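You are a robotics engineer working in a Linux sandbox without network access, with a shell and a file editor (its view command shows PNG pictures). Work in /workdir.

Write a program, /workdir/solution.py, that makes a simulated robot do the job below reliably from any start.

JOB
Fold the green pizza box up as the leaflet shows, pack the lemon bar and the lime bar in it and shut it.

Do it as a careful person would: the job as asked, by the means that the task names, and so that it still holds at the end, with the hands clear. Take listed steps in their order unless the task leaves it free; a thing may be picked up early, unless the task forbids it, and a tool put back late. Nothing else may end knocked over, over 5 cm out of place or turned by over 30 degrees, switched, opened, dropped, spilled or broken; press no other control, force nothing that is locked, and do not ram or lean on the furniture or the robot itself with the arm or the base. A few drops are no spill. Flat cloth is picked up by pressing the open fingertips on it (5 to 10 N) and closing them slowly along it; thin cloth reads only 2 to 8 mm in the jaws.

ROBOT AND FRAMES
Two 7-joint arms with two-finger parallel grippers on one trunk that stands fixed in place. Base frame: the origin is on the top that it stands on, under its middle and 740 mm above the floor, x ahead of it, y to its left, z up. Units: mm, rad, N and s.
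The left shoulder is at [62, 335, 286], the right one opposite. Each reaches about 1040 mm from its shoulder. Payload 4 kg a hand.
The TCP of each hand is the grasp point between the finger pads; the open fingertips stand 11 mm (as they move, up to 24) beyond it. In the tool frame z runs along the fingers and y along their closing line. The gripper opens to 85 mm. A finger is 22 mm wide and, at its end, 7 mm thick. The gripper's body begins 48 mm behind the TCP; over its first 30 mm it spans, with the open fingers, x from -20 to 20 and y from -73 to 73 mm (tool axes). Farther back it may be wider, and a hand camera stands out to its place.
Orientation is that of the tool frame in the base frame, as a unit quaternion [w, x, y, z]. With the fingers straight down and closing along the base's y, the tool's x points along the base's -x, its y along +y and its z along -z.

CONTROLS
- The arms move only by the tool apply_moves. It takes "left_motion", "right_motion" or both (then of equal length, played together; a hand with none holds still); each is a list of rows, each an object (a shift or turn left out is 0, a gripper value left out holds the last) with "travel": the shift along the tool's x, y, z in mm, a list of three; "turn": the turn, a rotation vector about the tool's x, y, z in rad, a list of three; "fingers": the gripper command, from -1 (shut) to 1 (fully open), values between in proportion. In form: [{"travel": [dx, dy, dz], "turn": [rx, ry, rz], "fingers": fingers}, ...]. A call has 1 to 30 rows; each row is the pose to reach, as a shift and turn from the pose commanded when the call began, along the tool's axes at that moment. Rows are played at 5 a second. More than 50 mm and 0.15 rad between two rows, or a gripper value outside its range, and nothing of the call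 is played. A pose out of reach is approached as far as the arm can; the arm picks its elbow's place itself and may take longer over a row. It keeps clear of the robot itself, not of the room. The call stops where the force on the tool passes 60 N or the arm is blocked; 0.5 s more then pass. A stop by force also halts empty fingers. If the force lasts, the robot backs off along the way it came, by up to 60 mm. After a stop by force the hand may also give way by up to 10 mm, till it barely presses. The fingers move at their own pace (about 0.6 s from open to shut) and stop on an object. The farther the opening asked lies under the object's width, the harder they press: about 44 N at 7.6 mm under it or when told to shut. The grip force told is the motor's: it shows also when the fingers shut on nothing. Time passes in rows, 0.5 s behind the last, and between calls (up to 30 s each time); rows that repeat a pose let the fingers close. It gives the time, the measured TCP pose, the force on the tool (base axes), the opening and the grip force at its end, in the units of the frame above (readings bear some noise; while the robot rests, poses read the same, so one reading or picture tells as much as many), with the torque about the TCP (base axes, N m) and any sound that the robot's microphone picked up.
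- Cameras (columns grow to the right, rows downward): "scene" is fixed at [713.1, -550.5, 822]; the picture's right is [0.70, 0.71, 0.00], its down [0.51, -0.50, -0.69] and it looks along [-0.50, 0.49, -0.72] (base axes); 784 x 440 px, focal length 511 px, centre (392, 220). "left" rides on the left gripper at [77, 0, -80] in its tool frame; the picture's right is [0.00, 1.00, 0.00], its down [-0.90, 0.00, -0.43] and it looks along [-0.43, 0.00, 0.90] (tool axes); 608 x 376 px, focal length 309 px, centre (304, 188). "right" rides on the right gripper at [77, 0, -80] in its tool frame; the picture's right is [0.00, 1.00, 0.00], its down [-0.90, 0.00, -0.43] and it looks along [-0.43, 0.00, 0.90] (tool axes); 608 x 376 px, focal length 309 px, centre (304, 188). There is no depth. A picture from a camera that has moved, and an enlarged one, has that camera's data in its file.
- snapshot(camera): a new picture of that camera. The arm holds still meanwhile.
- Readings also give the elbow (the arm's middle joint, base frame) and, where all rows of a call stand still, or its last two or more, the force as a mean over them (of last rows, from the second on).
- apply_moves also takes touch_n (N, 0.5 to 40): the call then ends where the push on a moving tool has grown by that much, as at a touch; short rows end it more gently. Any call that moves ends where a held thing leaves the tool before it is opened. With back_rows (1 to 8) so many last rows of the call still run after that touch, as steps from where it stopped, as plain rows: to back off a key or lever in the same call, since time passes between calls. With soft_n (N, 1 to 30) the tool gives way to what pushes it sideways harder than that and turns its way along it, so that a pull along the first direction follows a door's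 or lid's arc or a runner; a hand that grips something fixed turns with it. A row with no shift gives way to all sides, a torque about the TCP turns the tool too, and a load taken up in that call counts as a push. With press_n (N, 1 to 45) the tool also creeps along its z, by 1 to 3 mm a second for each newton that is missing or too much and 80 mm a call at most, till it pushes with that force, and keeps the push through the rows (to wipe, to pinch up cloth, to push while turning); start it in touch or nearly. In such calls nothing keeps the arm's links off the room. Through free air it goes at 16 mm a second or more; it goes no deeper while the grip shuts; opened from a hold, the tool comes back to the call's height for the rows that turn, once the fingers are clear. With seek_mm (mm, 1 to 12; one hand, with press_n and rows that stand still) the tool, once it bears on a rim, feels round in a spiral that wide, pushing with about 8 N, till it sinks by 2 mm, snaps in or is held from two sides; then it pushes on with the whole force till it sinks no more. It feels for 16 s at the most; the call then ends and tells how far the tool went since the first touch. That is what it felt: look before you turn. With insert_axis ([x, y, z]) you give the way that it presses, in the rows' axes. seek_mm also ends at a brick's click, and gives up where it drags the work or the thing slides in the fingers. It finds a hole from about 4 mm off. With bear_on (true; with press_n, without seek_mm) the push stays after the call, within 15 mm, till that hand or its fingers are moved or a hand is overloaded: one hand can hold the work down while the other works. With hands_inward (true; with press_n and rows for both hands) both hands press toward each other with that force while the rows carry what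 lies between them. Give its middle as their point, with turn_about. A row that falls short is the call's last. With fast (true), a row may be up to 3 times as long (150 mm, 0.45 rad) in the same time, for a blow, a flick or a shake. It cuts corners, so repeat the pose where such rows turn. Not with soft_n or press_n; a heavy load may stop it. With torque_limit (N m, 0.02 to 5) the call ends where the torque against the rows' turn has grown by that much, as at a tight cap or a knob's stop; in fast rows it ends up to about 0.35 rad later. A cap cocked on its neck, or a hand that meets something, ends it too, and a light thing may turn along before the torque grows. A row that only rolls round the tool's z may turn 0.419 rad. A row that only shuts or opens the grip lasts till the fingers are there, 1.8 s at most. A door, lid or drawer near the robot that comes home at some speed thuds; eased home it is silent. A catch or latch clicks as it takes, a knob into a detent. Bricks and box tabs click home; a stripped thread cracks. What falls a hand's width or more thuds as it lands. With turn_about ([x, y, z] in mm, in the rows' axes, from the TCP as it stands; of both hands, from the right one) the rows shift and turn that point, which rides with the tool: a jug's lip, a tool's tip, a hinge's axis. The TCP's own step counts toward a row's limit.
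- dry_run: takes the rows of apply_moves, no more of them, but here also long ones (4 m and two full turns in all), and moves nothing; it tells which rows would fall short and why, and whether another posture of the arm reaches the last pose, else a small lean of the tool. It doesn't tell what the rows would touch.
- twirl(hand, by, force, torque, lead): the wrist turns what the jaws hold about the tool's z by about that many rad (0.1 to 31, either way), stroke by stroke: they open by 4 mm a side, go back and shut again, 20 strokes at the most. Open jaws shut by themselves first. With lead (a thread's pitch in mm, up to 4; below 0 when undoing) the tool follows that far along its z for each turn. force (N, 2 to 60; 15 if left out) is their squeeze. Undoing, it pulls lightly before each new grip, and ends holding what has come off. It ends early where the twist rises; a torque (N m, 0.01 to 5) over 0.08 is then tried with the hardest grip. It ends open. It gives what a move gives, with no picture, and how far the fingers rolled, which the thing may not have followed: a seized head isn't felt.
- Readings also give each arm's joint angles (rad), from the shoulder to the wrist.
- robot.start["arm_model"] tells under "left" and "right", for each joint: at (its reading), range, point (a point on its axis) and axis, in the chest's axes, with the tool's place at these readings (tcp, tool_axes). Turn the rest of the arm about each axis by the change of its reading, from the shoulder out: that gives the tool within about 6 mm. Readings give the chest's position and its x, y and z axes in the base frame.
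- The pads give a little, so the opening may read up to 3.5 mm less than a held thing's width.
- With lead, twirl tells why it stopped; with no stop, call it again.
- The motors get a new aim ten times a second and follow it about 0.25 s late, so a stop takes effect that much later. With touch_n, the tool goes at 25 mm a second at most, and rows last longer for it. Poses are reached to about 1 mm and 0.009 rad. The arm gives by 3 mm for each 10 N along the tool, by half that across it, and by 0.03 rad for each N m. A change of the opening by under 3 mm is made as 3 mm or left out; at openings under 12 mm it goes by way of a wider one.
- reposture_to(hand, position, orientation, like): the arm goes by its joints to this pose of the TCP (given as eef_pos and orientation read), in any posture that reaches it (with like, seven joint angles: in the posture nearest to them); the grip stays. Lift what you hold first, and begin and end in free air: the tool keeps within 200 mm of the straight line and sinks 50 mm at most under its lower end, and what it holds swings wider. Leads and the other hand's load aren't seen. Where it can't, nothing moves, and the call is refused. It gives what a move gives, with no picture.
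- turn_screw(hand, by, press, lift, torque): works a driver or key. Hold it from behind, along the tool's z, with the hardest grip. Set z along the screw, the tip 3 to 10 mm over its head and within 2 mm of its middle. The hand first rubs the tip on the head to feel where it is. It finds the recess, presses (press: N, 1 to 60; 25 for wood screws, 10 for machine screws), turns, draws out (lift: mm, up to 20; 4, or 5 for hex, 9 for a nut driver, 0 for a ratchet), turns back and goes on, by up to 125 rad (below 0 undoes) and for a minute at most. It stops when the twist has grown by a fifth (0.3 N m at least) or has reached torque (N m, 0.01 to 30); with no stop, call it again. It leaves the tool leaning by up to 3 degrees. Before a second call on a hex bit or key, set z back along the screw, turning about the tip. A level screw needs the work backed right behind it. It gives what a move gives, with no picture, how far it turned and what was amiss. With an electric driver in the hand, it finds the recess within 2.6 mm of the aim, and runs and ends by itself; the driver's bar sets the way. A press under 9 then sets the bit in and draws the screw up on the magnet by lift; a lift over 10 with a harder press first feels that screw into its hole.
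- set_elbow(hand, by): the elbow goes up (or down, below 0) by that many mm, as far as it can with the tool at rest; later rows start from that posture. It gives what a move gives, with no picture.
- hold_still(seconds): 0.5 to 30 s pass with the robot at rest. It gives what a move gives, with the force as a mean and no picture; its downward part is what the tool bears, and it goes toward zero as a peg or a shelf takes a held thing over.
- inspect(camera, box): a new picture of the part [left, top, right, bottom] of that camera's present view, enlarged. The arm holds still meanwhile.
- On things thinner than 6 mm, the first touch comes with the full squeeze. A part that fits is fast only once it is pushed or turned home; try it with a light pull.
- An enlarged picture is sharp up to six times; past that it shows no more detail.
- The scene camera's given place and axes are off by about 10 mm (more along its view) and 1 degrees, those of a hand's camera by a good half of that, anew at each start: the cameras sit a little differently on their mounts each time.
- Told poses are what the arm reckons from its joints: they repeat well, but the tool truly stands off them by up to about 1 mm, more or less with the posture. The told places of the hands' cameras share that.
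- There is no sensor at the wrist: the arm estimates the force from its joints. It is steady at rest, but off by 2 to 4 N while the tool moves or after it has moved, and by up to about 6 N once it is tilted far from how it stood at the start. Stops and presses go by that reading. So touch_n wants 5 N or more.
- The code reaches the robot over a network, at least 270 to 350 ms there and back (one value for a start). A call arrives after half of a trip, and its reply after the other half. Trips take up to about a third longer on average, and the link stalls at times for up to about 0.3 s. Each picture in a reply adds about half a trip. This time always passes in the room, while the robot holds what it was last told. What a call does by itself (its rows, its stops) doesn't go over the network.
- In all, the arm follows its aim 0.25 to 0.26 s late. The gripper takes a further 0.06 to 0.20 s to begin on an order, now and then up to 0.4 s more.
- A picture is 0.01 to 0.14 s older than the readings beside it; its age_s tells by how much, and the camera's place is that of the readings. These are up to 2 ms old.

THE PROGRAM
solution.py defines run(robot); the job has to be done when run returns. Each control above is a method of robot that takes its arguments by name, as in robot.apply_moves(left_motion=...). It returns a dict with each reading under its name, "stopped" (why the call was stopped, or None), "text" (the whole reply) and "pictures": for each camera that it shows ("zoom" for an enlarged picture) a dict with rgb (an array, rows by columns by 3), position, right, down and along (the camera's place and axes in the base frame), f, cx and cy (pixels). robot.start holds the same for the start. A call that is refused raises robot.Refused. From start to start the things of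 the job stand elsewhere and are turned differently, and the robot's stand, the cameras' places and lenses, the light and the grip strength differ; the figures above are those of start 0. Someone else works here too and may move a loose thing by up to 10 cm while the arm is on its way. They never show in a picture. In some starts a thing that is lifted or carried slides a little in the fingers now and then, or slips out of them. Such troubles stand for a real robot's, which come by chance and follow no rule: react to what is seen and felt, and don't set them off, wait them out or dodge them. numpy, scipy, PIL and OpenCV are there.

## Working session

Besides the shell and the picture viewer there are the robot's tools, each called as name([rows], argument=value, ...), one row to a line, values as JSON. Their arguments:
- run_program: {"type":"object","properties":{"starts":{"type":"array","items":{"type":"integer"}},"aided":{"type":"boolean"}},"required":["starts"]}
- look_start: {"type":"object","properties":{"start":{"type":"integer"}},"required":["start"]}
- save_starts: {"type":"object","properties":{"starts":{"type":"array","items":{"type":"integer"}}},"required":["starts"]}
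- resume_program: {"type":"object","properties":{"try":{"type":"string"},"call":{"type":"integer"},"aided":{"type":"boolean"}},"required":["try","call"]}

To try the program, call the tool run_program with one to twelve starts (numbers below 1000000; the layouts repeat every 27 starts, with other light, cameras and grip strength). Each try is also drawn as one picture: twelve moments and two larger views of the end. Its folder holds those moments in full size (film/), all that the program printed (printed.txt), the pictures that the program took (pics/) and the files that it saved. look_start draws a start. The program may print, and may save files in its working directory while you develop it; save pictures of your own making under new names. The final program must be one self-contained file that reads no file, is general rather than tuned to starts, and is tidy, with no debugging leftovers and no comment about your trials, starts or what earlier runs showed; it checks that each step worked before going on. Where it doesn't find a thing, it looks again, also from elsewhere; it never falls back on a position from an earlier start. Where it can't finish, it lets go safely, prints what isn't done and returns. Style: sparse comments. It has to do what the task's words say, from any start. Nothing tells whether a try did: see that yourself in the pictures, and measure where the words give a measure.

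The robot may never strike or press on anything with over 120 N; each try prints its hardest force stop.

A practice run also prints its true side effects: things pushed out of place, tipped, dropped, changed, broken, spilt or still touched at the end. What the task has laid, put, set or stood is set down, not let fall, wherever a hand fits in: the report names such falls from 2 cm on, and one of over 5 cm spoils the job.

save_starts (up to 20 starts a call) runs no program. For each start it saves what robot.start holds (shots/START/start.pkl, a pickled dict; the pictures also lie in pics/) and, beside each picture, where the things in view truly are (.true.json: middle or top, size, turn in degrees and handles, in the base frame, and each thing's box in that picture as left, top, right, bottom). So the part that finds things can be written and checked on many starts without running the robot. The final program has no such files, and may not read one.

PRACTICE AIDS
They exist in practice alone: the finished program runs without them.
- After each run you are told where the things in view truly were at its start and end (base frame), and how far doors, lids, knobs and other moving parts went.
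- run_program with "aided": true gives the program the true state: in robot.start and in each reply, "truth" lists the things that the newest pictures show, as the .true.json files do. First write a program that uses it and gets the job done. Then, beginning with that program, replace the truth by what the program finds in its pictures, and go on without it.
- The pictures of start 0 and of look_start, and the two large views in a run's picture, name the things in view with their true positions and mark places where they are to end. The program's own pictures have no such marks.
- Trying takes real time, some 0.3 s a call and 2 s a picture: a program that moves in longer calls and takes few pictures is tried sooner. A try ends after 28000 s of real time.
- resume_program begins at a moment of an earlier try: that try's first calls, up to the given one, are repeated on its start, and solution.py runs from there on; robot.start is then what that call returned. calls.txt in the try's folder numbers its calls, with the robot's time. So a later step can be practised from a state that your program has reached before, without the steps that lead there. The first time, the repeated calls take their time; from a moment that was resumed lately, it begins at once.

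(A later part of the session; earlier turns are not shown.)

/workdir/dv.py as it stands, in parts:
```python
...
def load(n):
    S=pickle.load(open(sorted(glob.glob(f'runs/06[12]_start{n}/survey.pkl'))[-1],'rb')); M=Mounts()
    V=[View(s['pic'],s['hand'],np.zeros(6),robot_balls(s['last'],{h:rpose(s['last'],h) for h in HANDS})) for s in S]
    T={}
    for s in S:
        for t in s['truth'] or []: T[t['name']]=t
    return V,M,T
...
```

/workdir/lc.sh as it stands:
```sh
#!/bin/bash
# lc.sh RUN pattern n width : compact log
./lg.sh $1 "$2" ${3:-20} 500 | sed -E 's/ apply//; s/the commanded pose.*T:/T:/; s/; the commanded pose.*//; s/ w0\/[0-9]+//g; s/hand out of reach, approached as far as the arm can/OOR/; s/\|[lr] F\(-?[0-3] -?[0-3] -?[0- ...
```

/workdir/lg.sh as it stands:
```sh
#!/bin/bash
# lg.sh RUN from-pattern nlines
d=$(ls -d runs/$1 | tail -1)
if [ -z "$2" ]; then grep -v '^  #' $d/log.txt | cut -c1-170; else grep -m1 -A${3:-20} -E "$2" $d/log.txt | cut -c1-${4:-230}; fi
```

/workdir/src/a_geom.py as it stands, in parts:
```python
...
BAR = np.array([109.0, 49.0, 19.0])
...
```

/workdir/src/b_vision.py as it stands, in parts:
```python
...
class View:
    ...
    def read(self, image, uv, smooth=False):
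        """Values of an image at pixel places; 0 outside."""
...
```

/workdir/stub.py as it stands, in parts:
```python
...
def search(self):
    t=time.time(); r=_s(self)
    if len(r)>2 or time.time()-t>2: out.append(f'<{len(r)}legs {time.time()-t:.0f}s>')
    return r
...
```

run_program(starts=[22,25,49,52], aided=true)

```text
start 22: the program ran to its end; ended at 1319 s after 637 calls; force stops 0; side effects: lemon bar broken; lime bar broken; picture: runs/079_start22/film.png
truly, at the start (base frame, mm): green pizza box middle [215.0, -148.0, 2.0], turned -174.0 degrees; lemon bar middle [206.0, 187.0, 10.0], turned -61.0 degrees; green pizza box inside top [215.0, -150.0, 3.0], turned -174.0 degrees; lime bar middle [199.0, 90.0, 10.0], turned 93.0 degrees; green pizza box left lid wing middle [329.0, -349.0, 2.0], turned to 0.0 degrees (shut 90.0, open 0.0); green pizza box left back ear middle [328.0, -243.0, 2.0], turned to 0.0 degrees (shut 90.0, open 0.0); green pizza box left side middle [316.0, -137.0, 2.0], turned to -0.0 degrees (shut 90.0, open 0.0); green pizza box lid middle [238.0, -356.0, 2.0], turned to 0.0 degrees (shut 90.0, open 0.0); green pizza box back wall middle [227.0, -255.0, 2.0], turned to -0.0 degrees (shut 90.0, open 0.0); green pizza box lid flap middle [248.0, -453.0, 2.0], turned to 0.0 degrees (shut 90.0, open 0.0); green pizza box left front ear middle [304.0, -30.0, 2.0], turned to -0.0 degrees (shut 90.0, open 0.0); green pizza box inner wall middle [197.0, 15.0, 2.0], turned to -0.0 degrees (shut 90.0, open 0.0); green pizza box right lid wing middle [147.0, -370.0, 2.0], turned to 0.0 degrees (shut 90.0, open 0.0); green pizza box wall top middle [200.0, -13.0, 2.0], turned to -0.0 degrees (shut 90.0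, open 0.0); green pizza box front wall middle [203.0, -42.0, 2.0], turned to -0.0 degrees (shut 90.0, open 0.0); green pizza box right back ear middle [125.0, -266.0, 2.0], turned to 0.0 degrees (shut 90.0, open 0.0)
truly, at the end (base frame, mm): green pizza box middle [215.0, -148.0, 2.0], turned -174.0 degrees; lemon bar middle [209.0, 189.0, 10.0], turned -61.0 degrees; green pizza box inside top [215.0, -150.0, 3.0], turned -174.0 degrees; lime bar middle [198.0, 90.0, 10.0], turned 93.0 degrees; green pizza box inner wall middle [197.0, 15.0, 2.0], turned to -0.0 degrees (shut 90.0, open 0.0); green pizza box wall top middle [200.0, -13.0, 2.0], turned to -0.0 degrees (shut 90.0, open 0.0); green pizza box front wall middle [203.0, -42.0, 2.0], turned to -0.0 degrees (shut 90.0, open 0.0); green pizza box left front ear middle [304.0, -30.0, 2.0], turned to -0.0 degrees (shut 90.0, open 0.0); green pizza box right front ear middle [101.0, -53.0, 2.0], turned to -0.0 degrees (shut 90.0, open 0.0); green pizza box left side middle [316.0, -137.0, 2.0], turned to -0.0 degrees (shut 90.0, open 0.0); green pizza box right side middle [113.0, -160.0, 2.0], turned to -0.0 degrees (shut 90.0, open 0.0); green pizza box back wall middle [227.0, -255.0, 2.0], turned to -0.0 degrees (shut 90.0, open 0.0); green pizza box left back ear middle [328.0, -243.0, 2.0], turned to 0.0 degrees (shut 90.0, open 0.0); green pizza box right back ear middle [125.0, -266.0, 2.0], turned to 0.0 degrees (shut 90.0, open 0.0)
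truly, parts that move: green pizza box left lid wing turns from 90 (shut) to 0 (open) degrees: 0 at the start, 0 to 0 on the way, 0 at the end; green pizza box left back ear turns from 90 (shut) to 0 (open) degrees: 0 at the start, 0 to 0 on the way, 0 at the end; green pizza box left side turns from 90 (shut) to 0 (open) degrees: -0 at the start, -0 to -0 on the way, -0 at the end; green pizza box lid turns from 90 (shut) to 0 (open) degrees: 0 at the start, 0 to 0 on the way, 0 at the end; green pizza box back wall turns from 90 (shut) to 0 (open) degrees: -0 at the start, -0 to -0 on the way, -0 at the end; green pizza box lid flap turns from 90 (shut) to 0 (open) degrees: 0 at the start, 0 to 0 on the way, 0 at the end; green pizza box left front ear turns from 90 (shut) to 0 (open) degrees: -0 at the start, -0 to -0 on the way, -0 at the end; green pizza box inner wall turns from 90 (shut) to 0 (open) degrees: -0 at the start, -0 to -0 on the way, -0 at the end
lemo dent None A44.4/1.5 B44.1/1.6 C44.4/1.4! D44.4/1.2 E44.4/1.3! F44.8/1.2 | A43.3/1.1 B43.4/1.0!! C43.2/1.1 D43.4/1.0! E42.7/1.3 F43.1/1.1 | last 
lime dent None A44.2/1.5! B44.1/1.3!! C44.2/1.2 D43.9/1.4! E44.3/1.3! F44.5/1.1 | A43.4/1.2! B43.5/1.1!! C43.1/1.1! D43.3/1.2! E43.3/1.2 F43.2/1.3 | last

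start 25: the program ran to its end; ended at 710 s after 351 calls; force stops 0; side effects: none; picture: runs/079_start25/film.png
truly, at the start (base frame, mm): green pizza box middle [148.0, -166.0, 2.0], turned -165.0 degrees; lemon bar middle [259.0, 112.0, 10.0], turned 108.0 degrees; green pizza box inside top [149.0, -168.0, 3.0], turned -165.0 degrees; lime bar middle [202.0, 260.0, 10.0], turned 86.0 degrees; green pizza box left lid wing middle [291.0, -348.0, 2.0], turned to 0.0 degrees (shut 90.0, open 0.0); green pizza box left back ear middle [274.0, -244.0, 2.0], turned to 0.0 degrees (shut 90.0, open 0.0); green pizza box left side middle [247.0, -140.0, 2.0], turned to -0.0 degrees (shut 90.0, open 0.0); green pizza box lid middle [202.0, -369.0, 2.0], turned to 0.0 degrees (shut 90.0, open 0.0); green pizza box back wall middle [176.0, -270.0, 2.0], turned to -0.0 degrees (shut 90.0, open 0.0); green pizza box lid flap middle [227.0, -463.0, 2.0], turned to 0.0 degrees (shut 90.0, open 0.0); green pizza box left front ear middle [220.0, -36.0, 2.0], turned to -0.0 degrees (shut 90.0, open 0.0)
truly, at the end (base frame, mm): green pizza box middle [148.0, -166.0, 2.0], turned -165.0 degrees; lemon bar middle [262.0, 113.0, 10.0], turned 108.0 degrees; green pizza box inside top [149.0, -168.0, 3.0], turned -165.0 degrees; lime bar middle [203.0, 259.0, 10.0], turned 86.0 degrees; green pizza box inner wall middle [106.0, -7.0, 2.0], turned to 0.0 degrees (shut 90.0, open 0.0); green pizza box left front ear middle [220.0, -36.0, 2.0], turned to -0.0 degrees (shut 90.0, open 0.0); green pizza box wall top middle [114.0, -35.0, 2.0], turned to -0.0 degrees (shut 90.0, open 0.0); green pizza box front wall middle [121.0, -63.0, 2.0], turned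 to -0.0 degrees (shut 90.0, open 0.0)
truly, parts that move: green pizza box left lid wing turns from 90 (shut) to 0 (open) degrees: 0 at the start, 0 to 0 on the way, 0 at the end; green pizza box left back ear turns from 90 (shut) to 0 (open) degrees: 0 at the start, 0 to 0 on the way, 0 at the end; green pizza box left side turns from 90 (shut) to 0 (open) degrees: -0 at the start, -0 to -0 on the way, -0 at the end; green pizza box lid turns from 90 (shut) to 0 (open) degrees: 0 at the start, 0 to 0 on the way, 0 at the end; green pizza box back wall turns from 90 (shut) to 0 (open) degrees: -0 at the start, -0 to -0 on the way, -0 at the end; green pizza box lid flap turns from 90 (shut) to 0 (open) degrees: 0 at the start, 0 to 0 on the way, 0 at the end; green pizza box left front ear turns from 90 (shut) to 0 (open) degrees: -0 at the start, -0 to -0 on the way, -0 at the end; green pizza box inner wall turns from 90 (shut) to 0 (open) degrees: 0 at the start, 0 to 0 on the way, 0 at the end
lemo dent 91 A44.2/1.6!! B44.3/1.4! C44.6/1.4! D44.0/1.6!! E44.6/1.3!! F44.5/1.2!!!! | A43.9/0.9! B42.9/1.9!! C43.8/1.0 D43.9/0.8!! E42.9/1.2! F43.9/0.8 | last B44/0.8! C44/0.9 D44/0.7 E43/1.3 F44/0.7 A44/0.7! B44/0.6
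lime dent 56 A44.7/1.0!!! B44.7/1.0! C44.3/1.2!! D44.5/1.1 E44.4/1.3!! F44.3/1.4!! |  | last C42/2.5 D44/1.3 E45/1.1 F45/1.3! A45/0.7! B45/0.7 C45/0.5

start 49: the program ran to its end; ended at 777 s after 404 calls; force stops 0; side effects: lime bar broken; picture: runs/079_start49/film.png
truly, at the start (base frame, mm): green pizza box middle [215.0, -148.0, 2.0], turned -174.0 degrees; lemon bar middle [206.0, 187.0, 10.0], turned -61.0 degrees; green pizza box inside top [215.0, -150.0, 3.0], turned -174.0 degrees; lime bar middle [199.0, 90.0, 10.0], turned 93.0 degrees; green pizza box left lid wing middle [329.0, -349.0, 2.0], turned to 0.0 degrees (shut 90.0, open 0.0); green pizza box left back ear middle [328.0, -243.0, 2.0], turned to 0.0 degrees (shut 90.0, open 0.0); green pizza box left front ear middle [304.0, -30.0, 2.0], turned to -0.0 degrees (shut 90.0, open 0.0); green pizza box lid middle [238.0, -356.0, 2.0], turned to 0.0 degrees (shut 90.0, open 0.0); green pizza box left side middle [316.0, -137.0, 2.0], turned to -0.0 degrees (shut 90.0, open 0.0); green pizza box back wall middle [227.0, -255.0, 2.0], turned to -0.0 degrees (shut 90.0, open 0.0); green pizza box lid flap middle [248.0, -453.0, 2.0], turned to 0.0 degrees (shut 90.0, open 0.0); green pizza box inner wall middle [197.0, 15.0, 2.0], turned to -0.0 degrees (shut 90.0, open 0.0); green pizza box wall top middle [200.0, -13.0, 2.0], turned to -0.0 degrees (shut 90.0, open 0.0); green pizza box front wall middle [203.0, -42.0, 2.0], turned to -0.0 degrees (shut 90.0, open 0.0); green pizza box right lid wing middle [147.0, -370.0, 2.0], turned to 0.0 degrees (shut 90.0, open 0.0); green pizza box right back ear middle [125.0, -266.0, 2.0], turned to 0.0 degrees (shut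 90.0, open 0.0)
truly, at the end (base frame, mm): green pizza box middle [215.0, -148.0, 2.0], turned -174.0 degrees; lemon bar middle [206.0, 187.0, 10.0], turned -61.0 degrees; green pizza box inside top [215.0, -150.0, 3.0], turned -174.0 degrees; lime bar middle [199.0, 90.0, 10.0], turned 93.0 degrees; green pizza box inner wall middle [197.0, 15.0, 2.0], turned to -0.0 degrees (shut 90.0, open 0.0); green pizza box wall top middle [200.0, -13.0, 2.0], turned to -0.0 degrees (shut 90.0, open 0.0); green pizza box front wall middle [203.0, -42.0, 2.0], turned to -0.0 degrees (shut 90.0, open 0.0); green pizza box left front ear middle [304.0, -30.0, 2.0], turned to -0.0 degrees (shut 90.0, open 0.0); green pizza box right front ear middle [101.0, -53.0, 2.0], turned to -0.0 degrees (shut 90.0, open 0.0); green pizza box left side middle [316.0, -137.0, 2.0], turned to -0.0 degrees (shut 90.0, open 0.0); green pizza box right side middle [113.0, -160.0, 2.0], turned to -0.0 degrees (shut 90.0, open 0.0); green pizza box back wall middle [227.0, -255.0, 2.0], turned to -0.0 degrees (shut 90.0, open 0.0); green pizza box left back ear middle [328.0, -243.0, 2.0], turned to 0.0 degrees (shut 90.0, open 0.0); green pizza box right back ear middle [125.0, -266.0, 2.0], turned to 0.0 degrees (shut 90.0, open 0.0)
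truly, parts that move: green pizza box left lid wing turns from 90 (shut) to 0 (open) degrees: 0 at the start, 0 to 0 on the way, 0 at the end; green pizza box left back ear turns from 90 (shut) to 0 (open) degrees: 0 at the start, 0 to 0 on the way, 0 at the end; green pizza box left front ear turns from 90 (shut) to 0 (open) degrees: -0 at the start, -0 to -0 on the way, -0 at the end; green pizza box lid turns from 90 (shut) to 0 (open) degrees: 0 at the start, 0 to 0 on the way, 0 at the end; green pizza box left side turns from 90 (shut) to 0 (open) degrees: -0 at the start, -0 to -0 on the way, -0 at the end; green pizza box back wall turns from 90 (shut) to 0 (open) degrees: -0 at the start, -0 to -0 on the way, -0 at the end; green pizza box lid flap turns from 90 (shut) to 0 (open) degrees: 0 at the start, 0 to 0 on the way, 0 at the end; green pizza box inner wall turns from 90 (shut) to 0 (open) degrees: -0 at the start, -0 to -0 on the way, -0 at the end
lemo dent 60 A44.8/1.1!!!!! B44.5/1.2!! C44.3/1.2! D44.5/1.1!! E44.5/1.2!! F44.4/1.3! |  | last A44/1.1! B45/1.1 C45/0.2! D44/0.8 E45/0.5 F46/0.3! A45/0.4
lime dent 108 A44.7/1.0!!!!! B44.3/1.4! C44.8/1.0!!! D44.5/1.9!!!! E44.0/2.2!! F44.8/1.0!!! | A43.4/1.2!! B43.5/1.1!! C43.9/0.9!!! D43.5/1.0 E44.1/0.7!! F43.6/1.0! | last A43/1.1 B44/0.8! C44/0.6 D42/1.2 E44/0.6 F44/0.5 A43/0.7

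start 52: the program crashed; ended at 57 s after 28 calls; force stops 0; side effects: none; picture: runs/079_start52/film.png
truly, at the start (base frame, mm): green pizza box middle [148.0, -166.0, 2.0], turned -165.0 degrees; lemon bar middle [259.0, 112.0, 10.0], turned 108.0 degrees; green pizza box inside top [149.0, -168.0, 3.0], turned -165.0 degrees; lime bar middle [202.0, 260.0, 10.0], turned 86.0 degrees; green pizza box left lid wing middle [291.0, -348.0, 2.0], turned to 0.0 degrees (shut 90.0, open 0.0); green pizza box left back ear middle [274.0, -244.0, 2.0], turned to 0.0 degrees (shut 90.0, open 0.0); green pizza box lid middle [202.0, -369.0, 2.0], turned to 0.0 degrees (shut 90.0, open 0.0); green pizza box left side middle [247.0, -140.0, 2.0], turned to -0.0 degrees (shut 90.0, open 0.0); green pizza box left front ear middle [220.0, -36.0, 2.0], turned to -0.0 degrees (shut 90.0, open 0.0); green pizza box lid flap middle [227.0, -463.0, 2.0], turned to 0.0 degrees (shut 90.0, open 0.0); green pizza box back wall middle [176.0, -270.0, 2.0], turned to -0.0 degrees (shut 90.0, open 0.0); green pizza box right lid wing middle [114.0, -395.0, 2.0], turned to 0.0 degrees (shut 90.0, open 0.0); green pizza box inner wall middle [106.0, -7.0, 2.0], turned to 0.0 degrees (shut 90.0, open 0.0); green pizza box wall top middle [114.0, -35.0, 2.0], turned to -0.0 degrees (shut 90.0, open 0.0); green pizza box front wall middle [121.0, -63.0, 2.0], turned to -0.0 degrees (shut 90.0, open 0.0)
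truly, at the end (base frame, mm): green pizza box middle [148.0, -166.0, 2.0], turned -165.0 degrees; lemon bar middle [260.0, 111.0, 10.0], turned 108.0 degrees; green pizza box inside top [149.0, -168.0, 3.0], turned -165.0 degrees; lime bar middle [202.0, 260.0, 10.0], turned 86.0 degrees; green pizza box left front ear middle [220.0, -36.0, 2.0], turned to -0.0 degrees (shut 90.0, open 0.0); green pizza box inner wall middle [106.0, -7.0, 2.0], turned to 0.0 degrees (shut 90.0, open 0.0); green pizza box wall top middle [114.0, -35.0, 2.0], turned to -0.0 degrees (shut 90.0, open 0.0); green pizza box front wall middle [121.0, -63.0, 2.0], turned to -0.0 degrees (shut 90.0, open 0.0); green pizza box left side middle [247.0, -140.0, 2.0], turned to -0.0 degrees (shut 90.0, open 0.0); green pizza box right front ear middle [22.0, -88.0, 2.0], turned to -0.0 degrees (shut 90.0, open 0.0); green pizza box left back ear middle [274.0, -244.0, 2.0], turned to 0.0 degrees (shut 90.0, open 0.0); green pizza box right side middle [50.0, -192.0, 2.0], turned to -0.0 degrees (shut 90.0, open 0.0); green pizza box back wall middle [176.0, -270.0, 2.0], turned to -0.0 degrees (shut 90.0, open 0.0)
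truly, parts that move: green pizza box left lid wing turns from 90 (shut) to 0 (open) degrees: 0 at the start, 0 to 0 on the way, 0 at the end; green pizza box left back ear turns from 90 (shut) to 0 (open) degrees: 0 at the start, 0 to 0 on the way, 0 at the end; green pizza box lid turns from 90 (shut) to 0 (open) degrees: 0 at the start, 0 to 0 on the way, 0 at the end; green pizza box left side turns from 90 (shut) to 0 (open) degrees: -0 at the start, -0 to -0 on the way, -0 at the end; green pizza box left front ear turns from 90 (shut) to 0 (open) degrees: -0 at the start, -0 to -0 on the way, -0 at the end; green pizza box lid flap turns from 90 (shut) to 0 (open) degrees: 0 at the start, 0 to 0 on the way, 0 at the end; green pizza box back wall turns from 90 (shut) to 0 (open) degrees: -0 at the start, -0 to -0 on the way, -0 at the end; green pizza box right lid wing turns from 90 (shut) to 0 (open) degrees: 0 at the start, 0 to 0 on the way, 0 at the end
Traceback (most recent call last):
  File "solution.py", line 2004, in run
    A.play({h:rows}); n=[0]; take=A.take
    ~~~~~~^^^^^^^^^^
  File "solution.py", line 729, in play
    raise Trouble("a pose was out of reach")
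<run_path>.Trouble: a pose was out of reach
```

```bash
cd /workdir
echo "--- 22"; ./lg.sh 077_start22 | grep -v '^  ' | cut -c1-140 | head -40; ./lc.sh 077_start22 'DO Roll' 22 190 | head -c 3500
```

```text
--- 22
ROOM box(215 -148 186) lemon(206 188 29) lime(200 90 3) table(-184 -736 360 344)
DO Fold s- try0 box(215 -148 186) right:(-144 0 24) h180 l(0 0) left:(44 -54 28) h0 l(0 -10)
SEE Fold s- s-=91 e--=-36 e-+=-37 err([ 1.3 -0.3  0.3]) 
DRAG left (-76 0 43) h90 l(0 0) (215 -149 186)->(285 -132 156) n11
CARRY lime right 0/0 (200 90 3)->(100 140 120)
DRAG left (-76 0 43) h90 l(0 0) (213 -149 186)->(285 -66 168) n12
DO Fold s+ try0 box(285 -65 168) left:(144 -54 25) h180 l(0 -10) right:(-44 4 28) h180 l(0 10)
SEE Fold s+ s+=6 e+-=1 e++=1 err([ 0.6 -0.6  0. ]) 
DO Fold s+ try1 box(289 -65 166) left:(144 -4 25) h180 l(0 -10) right:(-44 54 28) h180 l(0 10)
SEE Fold s+ s+=92 e+-=-34 e++=-33 err([ 0.7  0.1 -0.2]) 
DO Ear e+- try0 box(292 -63 165) left:(121 -84 40) h180 l(0 -12) right:(0 45 27) h0 l(0 0)
SEE Ear e+- e+-=91 err([-0.2  0.7 -0.2]) 
DO Ear e++ try0 box(291 -62 165) left:(121 82 40) h45 l(8 -8) right:(-47 0 29) h180 l(-12 0)
TROUBLE the box has been moved @confirm_box<confirm<hold<perform<do
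SEE Ear e++ e++=-34 err([ 1.3 -0.  -0.2]) 
DO Ear e-- try0 box(293 -63 165) left:(-122 -87 41) h-135 l(-8 -8) right:(42 0 27) h135 l(0 0)
SEE Ear e-- e--=92 err([ 0.4 -1.3 -0.1]) 
DO Ear e-+ try0 box(292 -63 165) right:(-122 87 41) h135 l(-8 8) left:(42 0 27) h45 l(0 0)
SEE Ear e-+ e-+=91 err([ 0.8 -0.6 -0.1]) 
DO Ear e++ try1 box(293 -64 165) left:(124 84 41) h0 l(12 0) right:(-42 0 27) h135 l(0 0)
SEE Ear e++ e++=86 err([ 2.1 -1.3 -0.2]) 
DO LiftFront try0 box(295 -63 165) left:(91 -174 24) h180 l(0 0) right:(0 -10 27) h0 l(0 0)
SEE LiftFront front=1 err([-0.1  0.1 -0.1]) 
DO LiftFront try1 box(293 -62 165) left:(91 -174 24) h180 l(0 0) right:(0 -10 27) h135 l(0 0)
SEE LiftFront front=19 err([ 1.3 -1.1  0.2]) 
DO Roll try0 box(296 -62 164) left:(-20 -208 39) h-90 l(0 0) right:(-34 170 28) h90 l(-10 0)
SEE Roll front=51 err([ 1.3 -1.7 -0.2]) 
DO Roll try1 box(296 -62 164) left:(-20 -208 39) h90 l(0 0) right:(-33 167 28) h135 l(-7 -7)
SEE Roll front=49 err([ 0.4 -0.5 -0. ]) e--:+13 inner:+29 rim:+25 front:+29
DO Roll try2 box(296 -61 164) left:(20 -208 39) h-90 l(0 0) right:(-34 170 29) h180 l(-10 0)
DO Roll try2 box(296 -59 164) left:(20 -208 39) h-90 l(0 0) right:(-34 170 29) h180 l(-10 0)
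SEE Roll front=22 err([0.9 0.  0.1]) inner:-22 rim:+15 e+-:+16
DO Roll try3 box(297 -60 164) left:(20 -208 39) h90 l(0 0) right:(-33 167 29) h-135 l(-7 -7)
SEE Roll front=24 err([ 1.7  0.7 -0.1]) inner:-20 rim:+17 e+-:+16
DRAG left (-76 0 43) h90 l(0 0) (298 -59 164)->(285 -44 180) n5
DO Roll try4 box(285 -44 180) left:(-20 -208 39) h90 l(0 0) right:(-30 170 27) h90 l(0 0)
SEE Roll front=21 err([ 1.3 -0.8 -0.1]) e--:+12 inner:-22 rim:+15
DO Roll try5 box(286 -45 180) left:(20 -208 39) h90 l(0 0) right:(-30 170 27) h135 l(0 0)
TROUBLE rolling the front wall over does not work @do<h<advance<work
END real 1018s
DO Roll try0 box(296 -62 164) left:(-20 -208 39) h-90 l(0 0) right:(-34 170 28) h90 l(-10 0)
  #224 501s |l*12 p(372 133 144) F(0 0 -1) |r*12 p(283 -235 145) F(-1 0 0) 
  ~ (295 -62 164) sh0.88 d1.5 
  #dry every row is in reach
  #228 505s |r*7 p(281 -235 26) F(-2 -1 16) 
  #229 507s |r*5 p(281 -235 26) F(-3 -2 35) 
  #232 510s |l*4 p(372 132 38) F(0 0 0) |r F(-3 -2 35) 
  #233 514s |l*16 p(340 22 104) F(-1 3 1) |r F(-3 -2 34)  T: inner=5 rim=6 front=88
  #234 518s |l*15 p(324 -33 88) F(1 1 1) |r F(-3 -2 34)  T: inner=9 rim=72 front=90
  #235 523s |l*21 p(334 -9 51) F(-8 -19 16) |r F(-3 0 34)  T: lid=3 back=-4 e--=90 inner=99 front=89 e+-=90
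  #236 527s hold_ |l F(-6 -19 15) |r F(-3 2 34)  T: inner=100 box(296 -60 164)
  #237 529s |l*7 p(324 -37 68) F(-1 0 -2) |r F(-3 2 34)  T: lid=1 back=-1 inner=58 rim=47 front=51
  #238 530s |l*4 p(324 -37 143) F(0 1 -1) |r*4 p(281 -236 133) F(-1 0 -3)  T: box(295 -60 164)
  ~ (296 -62 164) sh0.90 d1.4 front=51±1
SEE Roll front=51 err([ 1.3 -1.7 -0.2]) 
DO Roll try1 box(296 -62 164) left:(-20 -208 39) h90 l(0 0) right:(-33 167 28) h135 l(-7 -7)
  #241 539s |l*24 p(373 132 144) F(0 0 0) |r*24 p(282 -230 144) F(1 -1 -1) 
  ~ (296 -61 164) sh0.86 d2.1 
  #dry every row is in reach
  #245 544s |r*7 p(281 -231 26) F(-2 -1 14) 
```

```bash
cd /workdir && cat > roll.py <<'E'
import sys,re,glob
for f in sorted(sum([glob.glob(f'runs/{a}/log.txt') for a in sys.argv[1:]],[])):
    L=open(f).read().split('\n'); A={}; on=False; out=[]
    for l in L:
        if 'T:' in l: A.update({k:int(v) for k,v in re.findall(r'(\S+)=(-?\d+)',l.split('T:')[1])})
        if l.startswith('DO Roll'): on=True; out=[re.search(r'try\d',l)[0]+' '+re.search(r'(left|right):\((\S+).*?h(\S+) l\((\S+)',l).expand(r'\1 x\2 h\3 l\4')+' s%d/%d e%d/%d'%tuple(A.get(k,0) for k in('s-','s+','e--','e+-'))]; h=out[0].split()[1][0]
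        elif on and l.startswith('  SEE'): out.append(re.search(r'err\(\[(.*?)\]',l)[1])
        elif on and (m:=re.search(r'\|'+h+r'\*(1[0-9]|2[0-9]) p\(\S+ \S+ (\d+)\).*?F\((.*?)\)',l)) and int(m[2])<110 or on and 'hold_' in l:
            F=re.search(r'\|'+h+r'.*?F\((.*?)\)',l)[1].split(); F=[int(x) for x in F]
            out.append(f"[{A.get('front')} {A.get('rim')} {A.get('inner')} F{(F[0]**2+F[1]**2)**.5:.0f}/{F[2]}]")
        elif on and l.startswith('SEE Roll'):
            on=False
            if out[0].startswith('try0'): print(f[5:-8],' '.join(out),'->',A.get('front'),A.get('rim'),A.get('inner'))
E
python3 roll.py '069_*' '077_*' | cut -c1-220
```

```text
069_start0 try0 left x-20 h90 l0 s92/90 e91/91  1.2 -1.   0.5 [87 6 4 F1/2] [90 71 11 F2/2] [90 75 105 F14/7] [90 78 102 F14/7] -> 90 78 100
069_start17 try0 left x20 h-90 l0 s78/92 e89/91 -0.9  0.7  0.5 -> 21 1 1
069_start2 try0 left x20 h-90 l0 s92/90 e88/91 0.2 0.4 0.4 -> 19 0 1
069_start21 try0 left x-23 h-90 l-8 s90/89 e91/90 -0.4  0.1  0.6 [86 6 5 F2/0] [90 68 10 F1/1] [90 68 111 F15/6] [90 72 108 F15/3] -> 90 72 106
069_start23 try0 right x-20 h90 l0 s92/91 e89/90 -1.1  1.3  0.  [88 6 5 F2/0] [90 71 9 F1/1] [90 71 107 F11/6] [90 71 107 F11/7] -> 51 47 62
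069_start8 try0 left x-20 h90 l0 s92/89 e91/88 -0.6 -0.4 -0.1 [86 6 5 F2/1] [90 70 10 F1/1] [90 65 114 F13/4] [90 69 111 F13/3] -> 90 69 109
069_start9 try0 left x-20 h90 l0 s92/91 e90/89 -0.4  0.  -0.3 [87 6 5 F2/1] [90 71 9 F2/3] [90 72 108 F13/6] [90 76 104 F12/6] -> 90 78 102
077_start12 try0 left x-20 h90 l0 s92/90 e91/92 -1.2  1.3  0.2 [86 6 5 F2/1] [90 68 10 F1/2] [90 72 108 F19/10] [90 77 104 F18/10] -> 90 77 102
077_start13 try0 left x-20 h90 l0 s90/91 e90/90 -0.7 -0.3 -0.4 [87 6 5 F3/1] [90 70 9 F2/3] [90 76 105 F17/10] [90 79 101 F16/9] -> 90 79 100
077_start17 try0 right x-20 h90 l0 s90/90 e92/89 -0.8 -0.2 -0.1 [86 6 5 F1/2] [90 70 10 F0/4] [90 75 105 F16/11] [90 78 102 F16/10] -> 90 78 100
077_start2 try0 left x20 h-90 l0 s92/92 e88/89  0.2  0.6 -0.3 [86 6 5 F1/2] [90 69 10 F2/4] [90 69 109 F25/16] [90 77 104 F23/12] -> 90 77 102
077_start22 try0 left x-20 h-90 l0 s90/90 e91/91  0.1 -1.2 -0.1 [88 6 5 F3/1] [90 72 9 F1/1] [89 72 99 F21/16] [89 72 100 F20/15] -> 51 47 58
077_start23 try0 right x-20 h90 l0 s91/92 e90/89 -1.3  0.6 -0.5 [87 6 5 F2/0] [90 70 10 F3/1] [90 79 102 F15/9] [90 80 100 F15/9] -> 90 80 99
077_start25 try0 left x-20 h90 l0 s90/90 e90/90  0.7 -0.2  0.1 [86 6 5 F2/0] [90 70 9 F1/3] [90 77 103 F21/9] [90 80 100 F19/9] -> 90 80 99
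077_start26 try0 left x-23 h90 l-8 s90/92 e88/90  0.2  0.3 -0.  [87 6 5 F2/-1] [90 70 9 F1/2] [90 78 102 F20/10] [90 80 100 F19/10] -> 90 80 99
077_start7 try0 left x-23 h90 l-8 s90/89 e88/88 -0.7 -0.3  0.3 [87 6 5 F2/2] [90 70 9 F1/2] [90 83 97 F18/11] [90 83 97 F17/10] -> 90 83 97
```

```bash
cd /workdir && echo "--- 17"; ./lg.sh 077_start17 | grep -v '^  ' | cut -c1-140 | tail -n +14 | head -50; ./lc.sh 077_start17 'DO Fold w- try0' 24 150 | head -c 3000
```

```text
--- 17
DO Ear e++ try0 box(131 66 10) left:(121 82 40) h-135 l(8 -8) right:(0 -125 27) h180 l(0 0)
SEE Ear e++ e++=88 err([-2.  -0.4  0.3]) 
DO Ear e-+ try0 box(130 66 10) right:(-122 87 41) h135 l(-8 8) left:(47 0 29) h0 l(12 0)
SEE Ear e-+ e-+=92 err([0.1 0.4 0.4]) 
DRAG left (76 0 43) h-90 l(0 0) (132 66 10)->(180 0 24) n9
CARRY lime left 2/0 (299 -160 -150)->(-60 -160 300)
TROUBLE stopped in row 3 (left hand): the held thing left the tool; the commanded pose is now the measured one @must<fly<bring<carry<h
DRAG left (76 0 43) h-90 l(0 0) (131 66 10)->(180 0 24) n9
CARRY lime left 1/0 (300 -158 30)->(-60 -160 120)
STANDBACK False {'lime'}
STANDBACK True {'lime'}
STANDBACK True {'lime'}
DRAG right (76 0 43) h90 l(0 0) (131 67 10)->(180 242 -12) n21
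CARRY lime right 0/0 (251 -146 -51)->(280 -180 0)
TROUBLE stopped in row 1 (right hand): the held thing left the tool; the commanded pose is now the measured one @must<fly<bring<carry<h
DRAG right (76 0 43) h90 l(0 0) (131 65 10)->(180 242 -12) n21
CARRY lime left 1/1 (255 -145 130)->(300 -180 180)
DRAG right (76 0 43) h90 l(0 0) (131 65 10)->(180 242 -12) n21
DO Ear e-- try0 box(180 241 -12) right:(-121 -84 40) h-0 l(0 -12) left:(4 204 29) h45 l(8 8)
SEE Ear e-- e--=92 err([-0.   0.4 -0.1]) 
DRAG right (-76 -42 43) h90 l(0 -20) (179 242 -12)->(210 242 0) n5
DO LiftFront try0 box(210 242 0) right:(-91 -174 24) h0 l(0 0) left:(5 -15 29) h-45 l(13 -13)
SEE LiftFront front=9 err([-1.4 -0.6  0.1]) 
DO LiftFront try1 box(210 241 0) right:(-91 -174 24) h0 l(0 0) left:(5 -15 28) h45 l(13 -13)
SEE LiftFront front=23 err([ 0.4  0.6 -0.2]) 
DO Roll try0 box(211 242 1) right:(-20 -208 39) h90 l(0 0) left:(35 175 29) h45 l(13 13)
SEE Roll front=91 err([-1.  -0.4 -0. ]) 
DO Lock try0 box(211 239 1) right:(-40 -76 74) h90 l(0 0)
SEE Lock  err([-1.9 -1.1 -0.1]) 
DO Fold w+ try0 box(210 238 1) left:(131 227 25) h0 l(0 10) right:(-35 165 29) h135 l(13 -13)
SEE Fold w+ w+=58 err([-1.7 -0.9 -0.3]) 
DO Fold w- try0 box(215 243 3) left:(-131 258 25) h180 l(0 19) right:(40 163 29) h90 l(0 -18)
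SEE Fold w- w-=-0 err([-1.7  0.3  0.1]) 
DO Fold w- try1 box(212 248 1) left:(-131 258 25) h-0 l(0 19) right:(40 163 28) h180 l(0 -18)
SEE Fold w- w-=-1 err([-0.1 -0.4 -0.1]) 
DO Fold w- try2 box(213 253 0) left:(-131 231 25) h180 l(0 19) right:(40 163 29) h90 l(0 -18)
SEE Fold w- w-=-0 err([-1.3  0.5  0.6]) 
DO Fold w- try3 box(211 258 -1) left:(-131 231 25) h-0 l(0 19) right:(40 163 28) h180 l(0 -18)
SEE Fold w- w-=-1 err([-0.6 -0.9  0.1]) 
DO Fold w- try4 box(212 261 -2) left:(-131 231 25) h180 l(0 19) right:(40 163 29) h90 l(0 -18)
SEE Fold w- w-=0 err([-0.7  0.2 -0.2]) 
DO Fold w- try5 box(210 267 -3) left:(-131 231 25) h-0 l(0 19) right:(40 163 28) h180 l(0 -18)
TROUBLE folding up a wing does not work @do<h<advance<work
END real 1145s
DO Fold w- try0 box(215 243 3) left:(-131 258 25) h180 l(0 19) right:(40 163 29) h90 l(0 -18)
  #381 865s |l*28 p(72 494 145) F(1 -3 1) 
  #382 868s |r*8 p(246 408 143) F(-1 0 2) 
  #383 870s set_e left OOR: row 1
  ~ (215 244 3) sh0.75 d1.6 
  #dry every row is in reach
  #387 875s |r*7 p(248 409 29) F(0 -2 8) 
  #388 877s |r*5 p(249 412 29) F(-4 -12 36)  T: box(217 248 3)
  #391 880s |l*7 p(145 499 26) F(-1 -2 10) |r F(-4 -12 36)  T: box(218 248 3)
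  #392 883s |l*7 p(72 494 24) F(0 -2 2) |r F(-4 -12 36) 
  #393 884s |l*2 p(81 498 24) F(-9 -1 0) |r F(-4 -9 36)  T: box(218 249 2)
  #394 886s |l*7 p(72 495 24) F(0 -3 3) |r F(-2 -11 36)  T: box(216 251 2)
  #395 891s |l*17 p(127 497 57) F(0 -2 1) |r F(-1 -9 37)  T: box(215 252 1)
  #396 897s hold_ |r F(-1 -8 37) 
  #397 898s |l*3 p(82 496 60) F(1 -4 1) |r F(-1 -8 37) 
  #398 900s |l*4 p(82 495 144) F(0 -3 0) |r*4 p(248 409 109) F(1 0 -1)  T: box(214 248 1)
  #399 902s |r*1 p(248 410 146) F(-1 0 2) 
  ~ (212 248 1) sh0.73 d1.6 w-=-0±1
SEE Fold w- w-=-0 err([-1.7  0.3  0.1]) 
DO Fold w- try1 box(212 248 1) left:(-131 258 25) h-0 l(0 19) right:(40 163 28) h180 l(0 -18)
  #402 910s |l*25 p(76 504 144) F(0 -2 1) |r*25 p(249 411 143) F(-1 2 2) 
  ~ (213 248 1) sh0.91 d1.5 
```

```bash
cd /workdir && cat > stats.py <<'E'
import sys,re,glob,collections
S=collections.defaultdict(list)
for f in sorted(sum([glob.glob(f'runs/{a}/log.txt') for a in sys.argv[1:]],[])):
    cur=None
    for l in open(f):
        if l.startswith('DO '):
            m=re.match(r'DO (\w+) ?(\S*) try(\d)',l); ln=[round((int(a)**2+int(b)**2)**.5) for a,b in re.findall(r' l\((\S+) (\S+)\)',l)]; cur=(m[1],m[2],int(m[3]),ln); tr=''
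        elif l.startswith('TROUBLE') and cur: tr='T'
        elif l.startswith('SEE ') and cur and l.split()[1]==cur[0]:
            v=re.search(r'=(-?\d+)',l); k=cur[0]+(' '+cur[1][0] if cur[0]=='Fold' else '')
            S[k,cur[3][0]].append((v[1] if v else '.')+tr+("'"*cur[2])+('h' if len(cur[3])>1 and cur[3][1]>15 else '')); cur=None
for k in sorted(S): print(k,' '.join(S[k]))
E
python3 stats.py '069_*' '077_*' | cut -c1-330
```

```text
('Ear', 0) 92 92 93 90
('Ear', 11) 92 90 88 92 91 89 90 91 89 90 90 90 91 88 90 89 91 88 88 92 91 89 90 -11 89' 89 88 92 -34T 92 91 90 90 90 91 90 90 91 91 88
('Ear', 12) 91 90T 86 88 90 92 90 89 88 89 90 92 86 88 89 91 86' 89 90 89 89 88 87
('Fold f', 10) 100 101h -5T -1T'h 102'''h 101 101 101 101h 100 101 102h 101h 100
('Fold f', 19) 0''
('Fold s', 0) 90 92h 90 92h 90 91 91h 92 90 92 90h 91 92h 91 92h 9 91'h 92h 92
('Fold s', 10) 90h 91h 91 90 89h 56 93' 90 90 90 91h 91 90 6 92' 91h 87
('Fold s', 19) 89
('Fold w', 0) 59 61 0h -0'h 59h 7h 60h -1 60' 59 59 59 57''h 60 60h 59h
('Fold w', 10) 1''h 0''' 1'''' 60'h 58 58 59 1 4' 58h 58h 58 60h 61h 59
('Fold w', 19) 60h 83 -0h -1'h -0''h -1'''h 0''''h 60h 60
('LiftFront', 0) 21 19 21 4 22' 22 21 21 21 9h 23'h 21 1 19' 11 24' 21 22
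('LiftFront', 8) 22
('LiftFront', 14) 20
('Lock', 0) . . . . .' . . . . . . . . . .
('LowerLid', 12) 90 91 37 89' 90h 91 33 95' 36 82' 85 93
('PressLid', 0) 90 86 90 86 84 88 89 91 88
('RaiseBack', 12) 2 2' 40h
('RaiseBack', 14) 40 40 2'' 2''' 2'''' 39 39 39 40 40 41 39
('RaiseBack', 20) 40
('Roll', 0) 92 22Th 51''' 53''''h 19Th 94 98T' 91 91h 90 90 91h 88h 51 49' 22'' 24''' 21'''' 89 90
('Roll', 8) 53'h 53''h 88'h 84 92 89h
```

```bash
cd /workdir && echo "--- 7"; ./lg.sh 077_start7 | grep -v '^  \|^SEE' | cut -c1-125 | head -70; grep -h TROUBLE runs/077_*/log.txt | sed -E 's/row [0-9]+//' | cut -c1-150 | sort | uniq -c
```

```text
--- 7
ROOM box(100 -161 188) lemon(102 98 1) lime(68 199 28) table(-240 -744 240 408)
DO Fold s- try0 box(100 -161 188) right:(-144 -4 25) h180 l(0 -10) left:(14 57 29) h-45 l(13 -13)
DRAG left (-76 0 43) h90 l(0 0) (94 -163 190)->(165 -132 228) n12
DO Fold s+ try0 box(165 -132 228) left:(144 -54 25) h0 l(0 -10) right:(-44 0 27) h180 l(0 0)
DO Ear e+- try0 box(165 -133 228) left:(124 -82 40) h-90 l(12 0) right:(-4 49 29) h135 l(-8 8)
DO Ear e-- try0 box(165 -131 228) left:(-124 -85 40) h135 l(-8 -8) right:(-4 49 29) h135 l(-8 8)
DO Ear e-+ try0 box(165 -133 228) right:(-122 87 41) h135 l(-8 8) left:(0 -45 27) h0 l(0 0)
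STANDBACK False {'lemon'}
DRAG left (-76 0 43) h90 l(0 0) (165 -133 228)->(165 -88 180) n12
CARRY lemon right 0/0 (103 98 1)->(-40 160 120)
DRAG left (-76 0 43) h90 l(0 0) (164 -134 227)->(165 -88 180) n12
DO Ear e++ try0 box(162 -90 180) left:(121 82 40) h45 l(8 -8) right:(-47 0 29) h180 l(-12 0)
DO LiftFront try0 box(164 -89 180) left:(-91 -174 24) h180 l(0 0) right:(0 -10 27) h0 l(0 0)
DO Roll try0 box(163 -89 180) left:(-23 -208 40) h90 l(-8 0) right:(35 53 29) h-45 l(13 -13)
DO Lock try0 box(163 -88 181) left:(-40 -76 74) h180 l(0 0)
DRAG right (0 -78 43) h180 l(0 0) (162 -87 181)->(165 66 180) n13
DO Fold w+ try0 box(165 66 180) left:(131 195 24) h0 l(0 0) right:(-47 215 28) h90 l(-18 0)
DRAG right (0 -78 43) h0 l(0 0) (168 67 180)->(165 88 204) n7
DO Fold w- try0 box(165 87 204) right:(-131 223 24) h180 l(0 0) left:(45 210 28) h45 l(13 -13)
DO Fold flap try0 box(165 87 204) right:(-4 344 25) h90 l(-10 0) left:(38 172 28) h45 l(7 -7)
DO RaiseBack try0 box(165 87 204) left:(-20 319 51) h90 l(0 12) right:(42 -78 43) h-180 l(20 0)
CARRY lime right 2/0 (68 199 28)->(160 260 30)
DO RaiseBack try0 box(164 84 203) left:(-20 319 51) h90 l(0 12) right:(42 -78 43) h0 l(20 0)
STANDBACK False set()
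CARRY lemon right 0/1 (-42 160 -60)->(185 47 384)
CARRY lime right 0/1 (160 258 -150)->(184 46 384)
TROUBLE packing the bars is not possible here @rule_out<pack<advance<work
DRAG right (0 -78 43) h0 l(0 0) (166 86 204)->(165 132 192) n6
TROUBLE packing the bars is not possible here @rule_out<pack<advance<work
DRAG right (-42 -78 43) h-180 l(-10 0) (165 131 192)->(165 176 204) n6
TROUBLE packing the bars is not possible here @rule_out<pack<advance<work
DRAG right (-42 -78 43) h180 l(0 0) (165 175 204)->(120 132 216) n8
TROUBLE packing the bars is not possible here @rule_out<pack<advance<work
DRAG right (42 -78 43) h0 l(10 0) (120 131 216)->(105 176 216) n5
TROUBLE packing the bars is not possible here @rule_out<pack<advance<work
DRAG right (42 -78 43) h0 l(10 0) (105 176 216)->(120 88 192) n11
TROUBLE packing the bars is not possible here @rule_out<pack<advance<work
DRAG right (0 -78 43) h0 l(0 0) (120 88 192)->(135 44 192) n5
TROUBLE packing the bars is not possible here @rule_out<pack<advance<work
DRAG right (0 -78 43) h0 l(0 0) (136 43 192)->(165 0 192) n6
TROUBLE packing the bars is not possible here @rule_out<pack<advance<work
DRAG left (0 -78 43) h180 l(0 0) (165 -1 192)->(150 -44 192) n5
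TROUBLE packing the bars is not possible here @rule_out<pack<advance<work
DRAG right (-42 -78 43) h180 l(0 0) (151 -45 192)->(165 -22 240) n10
TROUBLE packing the bars does not work @pack<advance<work
END real 1155s
      3 TROUBLE a pose was out of reach @play<must<fly<bring<approach
      1 TROUBLE folding up a wing does not work @do<h<advance<work
      1 TROUBLE packing the bars does not work @pack<advance<work
     10 TROUBLE packing the bars is not possible here @rule_out<pack<advance<work
      1 TROUBLE rolling the front wall over does not work @do<h<advance<work
      3 TROUBLE stopped in  (left hand): the held thing left the tool; the commanded pose is now the measured one @must<fly<bring<carry<h
      4 TROUBLE stopped in  (right hand): the held thing left the tool; the commanded pose is now the measured one @must<fly<bring<carry<h
      1 TROUBLE the box has been moved @confirm_box<confirm<hold<perform<do
      1 TROUBLE the hands can't get at the box for folding up a side @advance<work
     15 TROUBLE the lime bar is in the way @make_room<drag<h<advance<work
```

```bash
cd /workdir && cat t4.py | head -c 2500; echo; cat pv.py | head -c 2000; cat st.sh; python3 - <<'E'
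import pickle
R=pickle.load(open('rooms.pkl','rb')); print(sorted(R), sorted(k%27 for k in R)); v=R[0]; print(type(v), [type(x) for x in (v.values() if isinstance(v,dict) else v)], list(v) if isinstance(v,dict) else '')
E
```

```text
exec(open('dv.py').read())
W=pickle.load(open('rooms.pkl','rb'))
def room_of(n):
    s,B,H,tb=W[n]; R=Room.__new__(Room); R.build(H); R.table=tb; s=s.copy(); s[2]=s[2]%360 if abs(wrap(s[2]))>90 else wrap(s[2]); return R,s,list(B.values())
def label(st): return type(st).__name__[:3]+(str(getattr(st,"panel",""))[2:3]+str(getattr(st,"panel",""))[-3:-1].replace("'",'').replace(' ','').replace('(','').replace(')',''))
if __name__=='__main__':
  t=time.time(); order=stages(); print([(label(s),[len(p) for p in s.parts],len(pairings(s)) if len(s.parts)>1 else 0) for g in order for s in g],time.time()-t)
  for n in map(int,sys.argv[1:]):
    R,s,B=room_of(n); t=time.time(); P=Plan(R,s,order); t1=time.time()-t; P.reckon(B)
    left=frozenset(P.own); o=f'{n} N{len(P.stations)} {t1:.0f}s {np.round(s)} '; first=True
    bad=[label(k) for k,v in P.own.items() if v.min()==np.inf]
    while left:
        C=P.choices(left,s,B,not first); first=False
        if not C: o+=' STUCK '+label(P.pending(left)[0]); left-={P.pending(left)[0]}; continue
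        c,st,stn,roles=C[0]
        if stn is not None: s=stn; o+=f'\n    ->{s.astype(int).tolist()}'
        o+=f" {label(st)}:{list(roles)[0][0]}{cast(R,st,s[None])[0][0]:.1f}"; left-={st}
    print(o,bad,f'{time.time()-t:.0f}s')

exec(open('t4.py').read().split("if __name__")[0])
ims=[]
for n in map(int,sys.argv[1:]):
    R,s,B=room_of(n); im=cv2.applyColorMap((R.height*255/320).astype('u1'),cv2.COLORMAP_VIRIDIS); k=3; im=cv2.resize(im,None,fx=k,fy=k,interpolation=cv2.INTER_NEAREST)
    px=lambda P: np.round((P[:,[1,0]]-[AREA[1],AREA[0]])/8*k).astype(np.int32)
    for _,o in PANELS.values(): cv2.polylines(im,[px(place(o,s))],True,(0,255,0))
    for b in B: cv2.polylines(im,[px(place(bar_points(200)[[0,1,3,2]],b))],True,(0,200,255))
    (x0,y0),(x1,y1)=R.table; cv2.polylines(im,[px(np.array([[x0,y0],[x1,y0],[x1,y1],[x0,y1]]))],True,(255,255,255))
    for c in ((0,0),(62,335),(62,-335)): cv2.circle(im,tuple(px(np.array([c]))[0].tolist()),int(50/8*k),(0,0,255))
    cv2.putText(im,str(n),(5,20),0,.7,(255,255,255),2); ims.append(im); print(n,np.round(s),np.round(B),R.table.tolist())
while len(ims)%2: ims.append(ims[0]*0)
cv2.imwrite('v/m.png',np.vstack([np.hstack(ims[i:i+2]) for i in range(0,len(ims),2)]))
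#!/bin/bash
# st.sh list1 list2 : stub on two cores
python3 stub.py $1 > o1.txt 2>&1 & python3 stub.py $2 > o2.txt 2>&1; wait; cat o1.txt o2.txt | grep -v '^The box\|^Not done' | cut -c1-${3:-520}
[0, 1, 2, 3, 4, 5, 6, 7, 10, 15, 16, 18, 21, 24, 38, 41, 47, 50] [0, 1, 2, 3, 4, 5, 6, 7, 10, 11, 14, 15, 16, 18, 20, 21, 23, 24]
<class 'tuple'> [<class 'numpy.ndarray'>, <class 'dict'>, <class 'numpy.ndarray'>, <class 'numpy.ndarray'>] 
```

```bash
cd /workdir && python3 - <<'E'
import pickle,glob
R=pickle.load(open('rooms.pkl','rb')); N={}
for k,v in R.items(): N[k%27]=v
for f in sorted(glob.glob('runs/069_*/room.pkl')+glob.glob('runs/077_*/room.pkl')):
    n=int(f.split('start')[1].split('/')[0])%27; d=pickle.load(open(f,'rb')); N[n]=(d['spot'],d['bars'],d['height'],d['table'])
print(sorted(N)); pickle.dump(N,open('rooms.pkl','wb'))
E
python3 pv.py 3 5 16 19 7 15
```

```text
[0, 1, 2, 3, 4, 5, 6, 7, 8, 9, 10, 11, 12, 13, 14, 15, 16, 17, 18, 19, 20, 21, 22, 23, 24, 25, 26]
3 [ 202. -124.  202.] [[237. 178. -75.]
 [ -1. 115.  -6.]] [[-232.0, -728.0], [336.0, 408.0]]
5 [ 51. 180.   5.] [[  14. -178.   84.]
 [ 271. -171.   -9.]] [[-128.0, -248.0], [560.0, 728.0]]
16 [ 48. 151.   2.] [[  57. -176.  -85.]
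 [ 262. -209.   32.]] [[-136.0, -416.0], [400.0, 712.0]]
19 [161. 137.  -3.] [[ 215. -283.  -68.]
 [  40. -148.  -21.]] [[-80.0, -464.0], [616.0, 736.0]]
7 [ 100. -161.  188.] [[102.  98.   1.]
 [ 68. 199.  28.]] [[-240.0, -744.0], [240.0, 408.0]]
15 [217. 116.  17.] [[  19. -173.  -89.]
 [ 315. -207.   39.]] [[-80.0, -464.0], [616.0, 736.0]]
```

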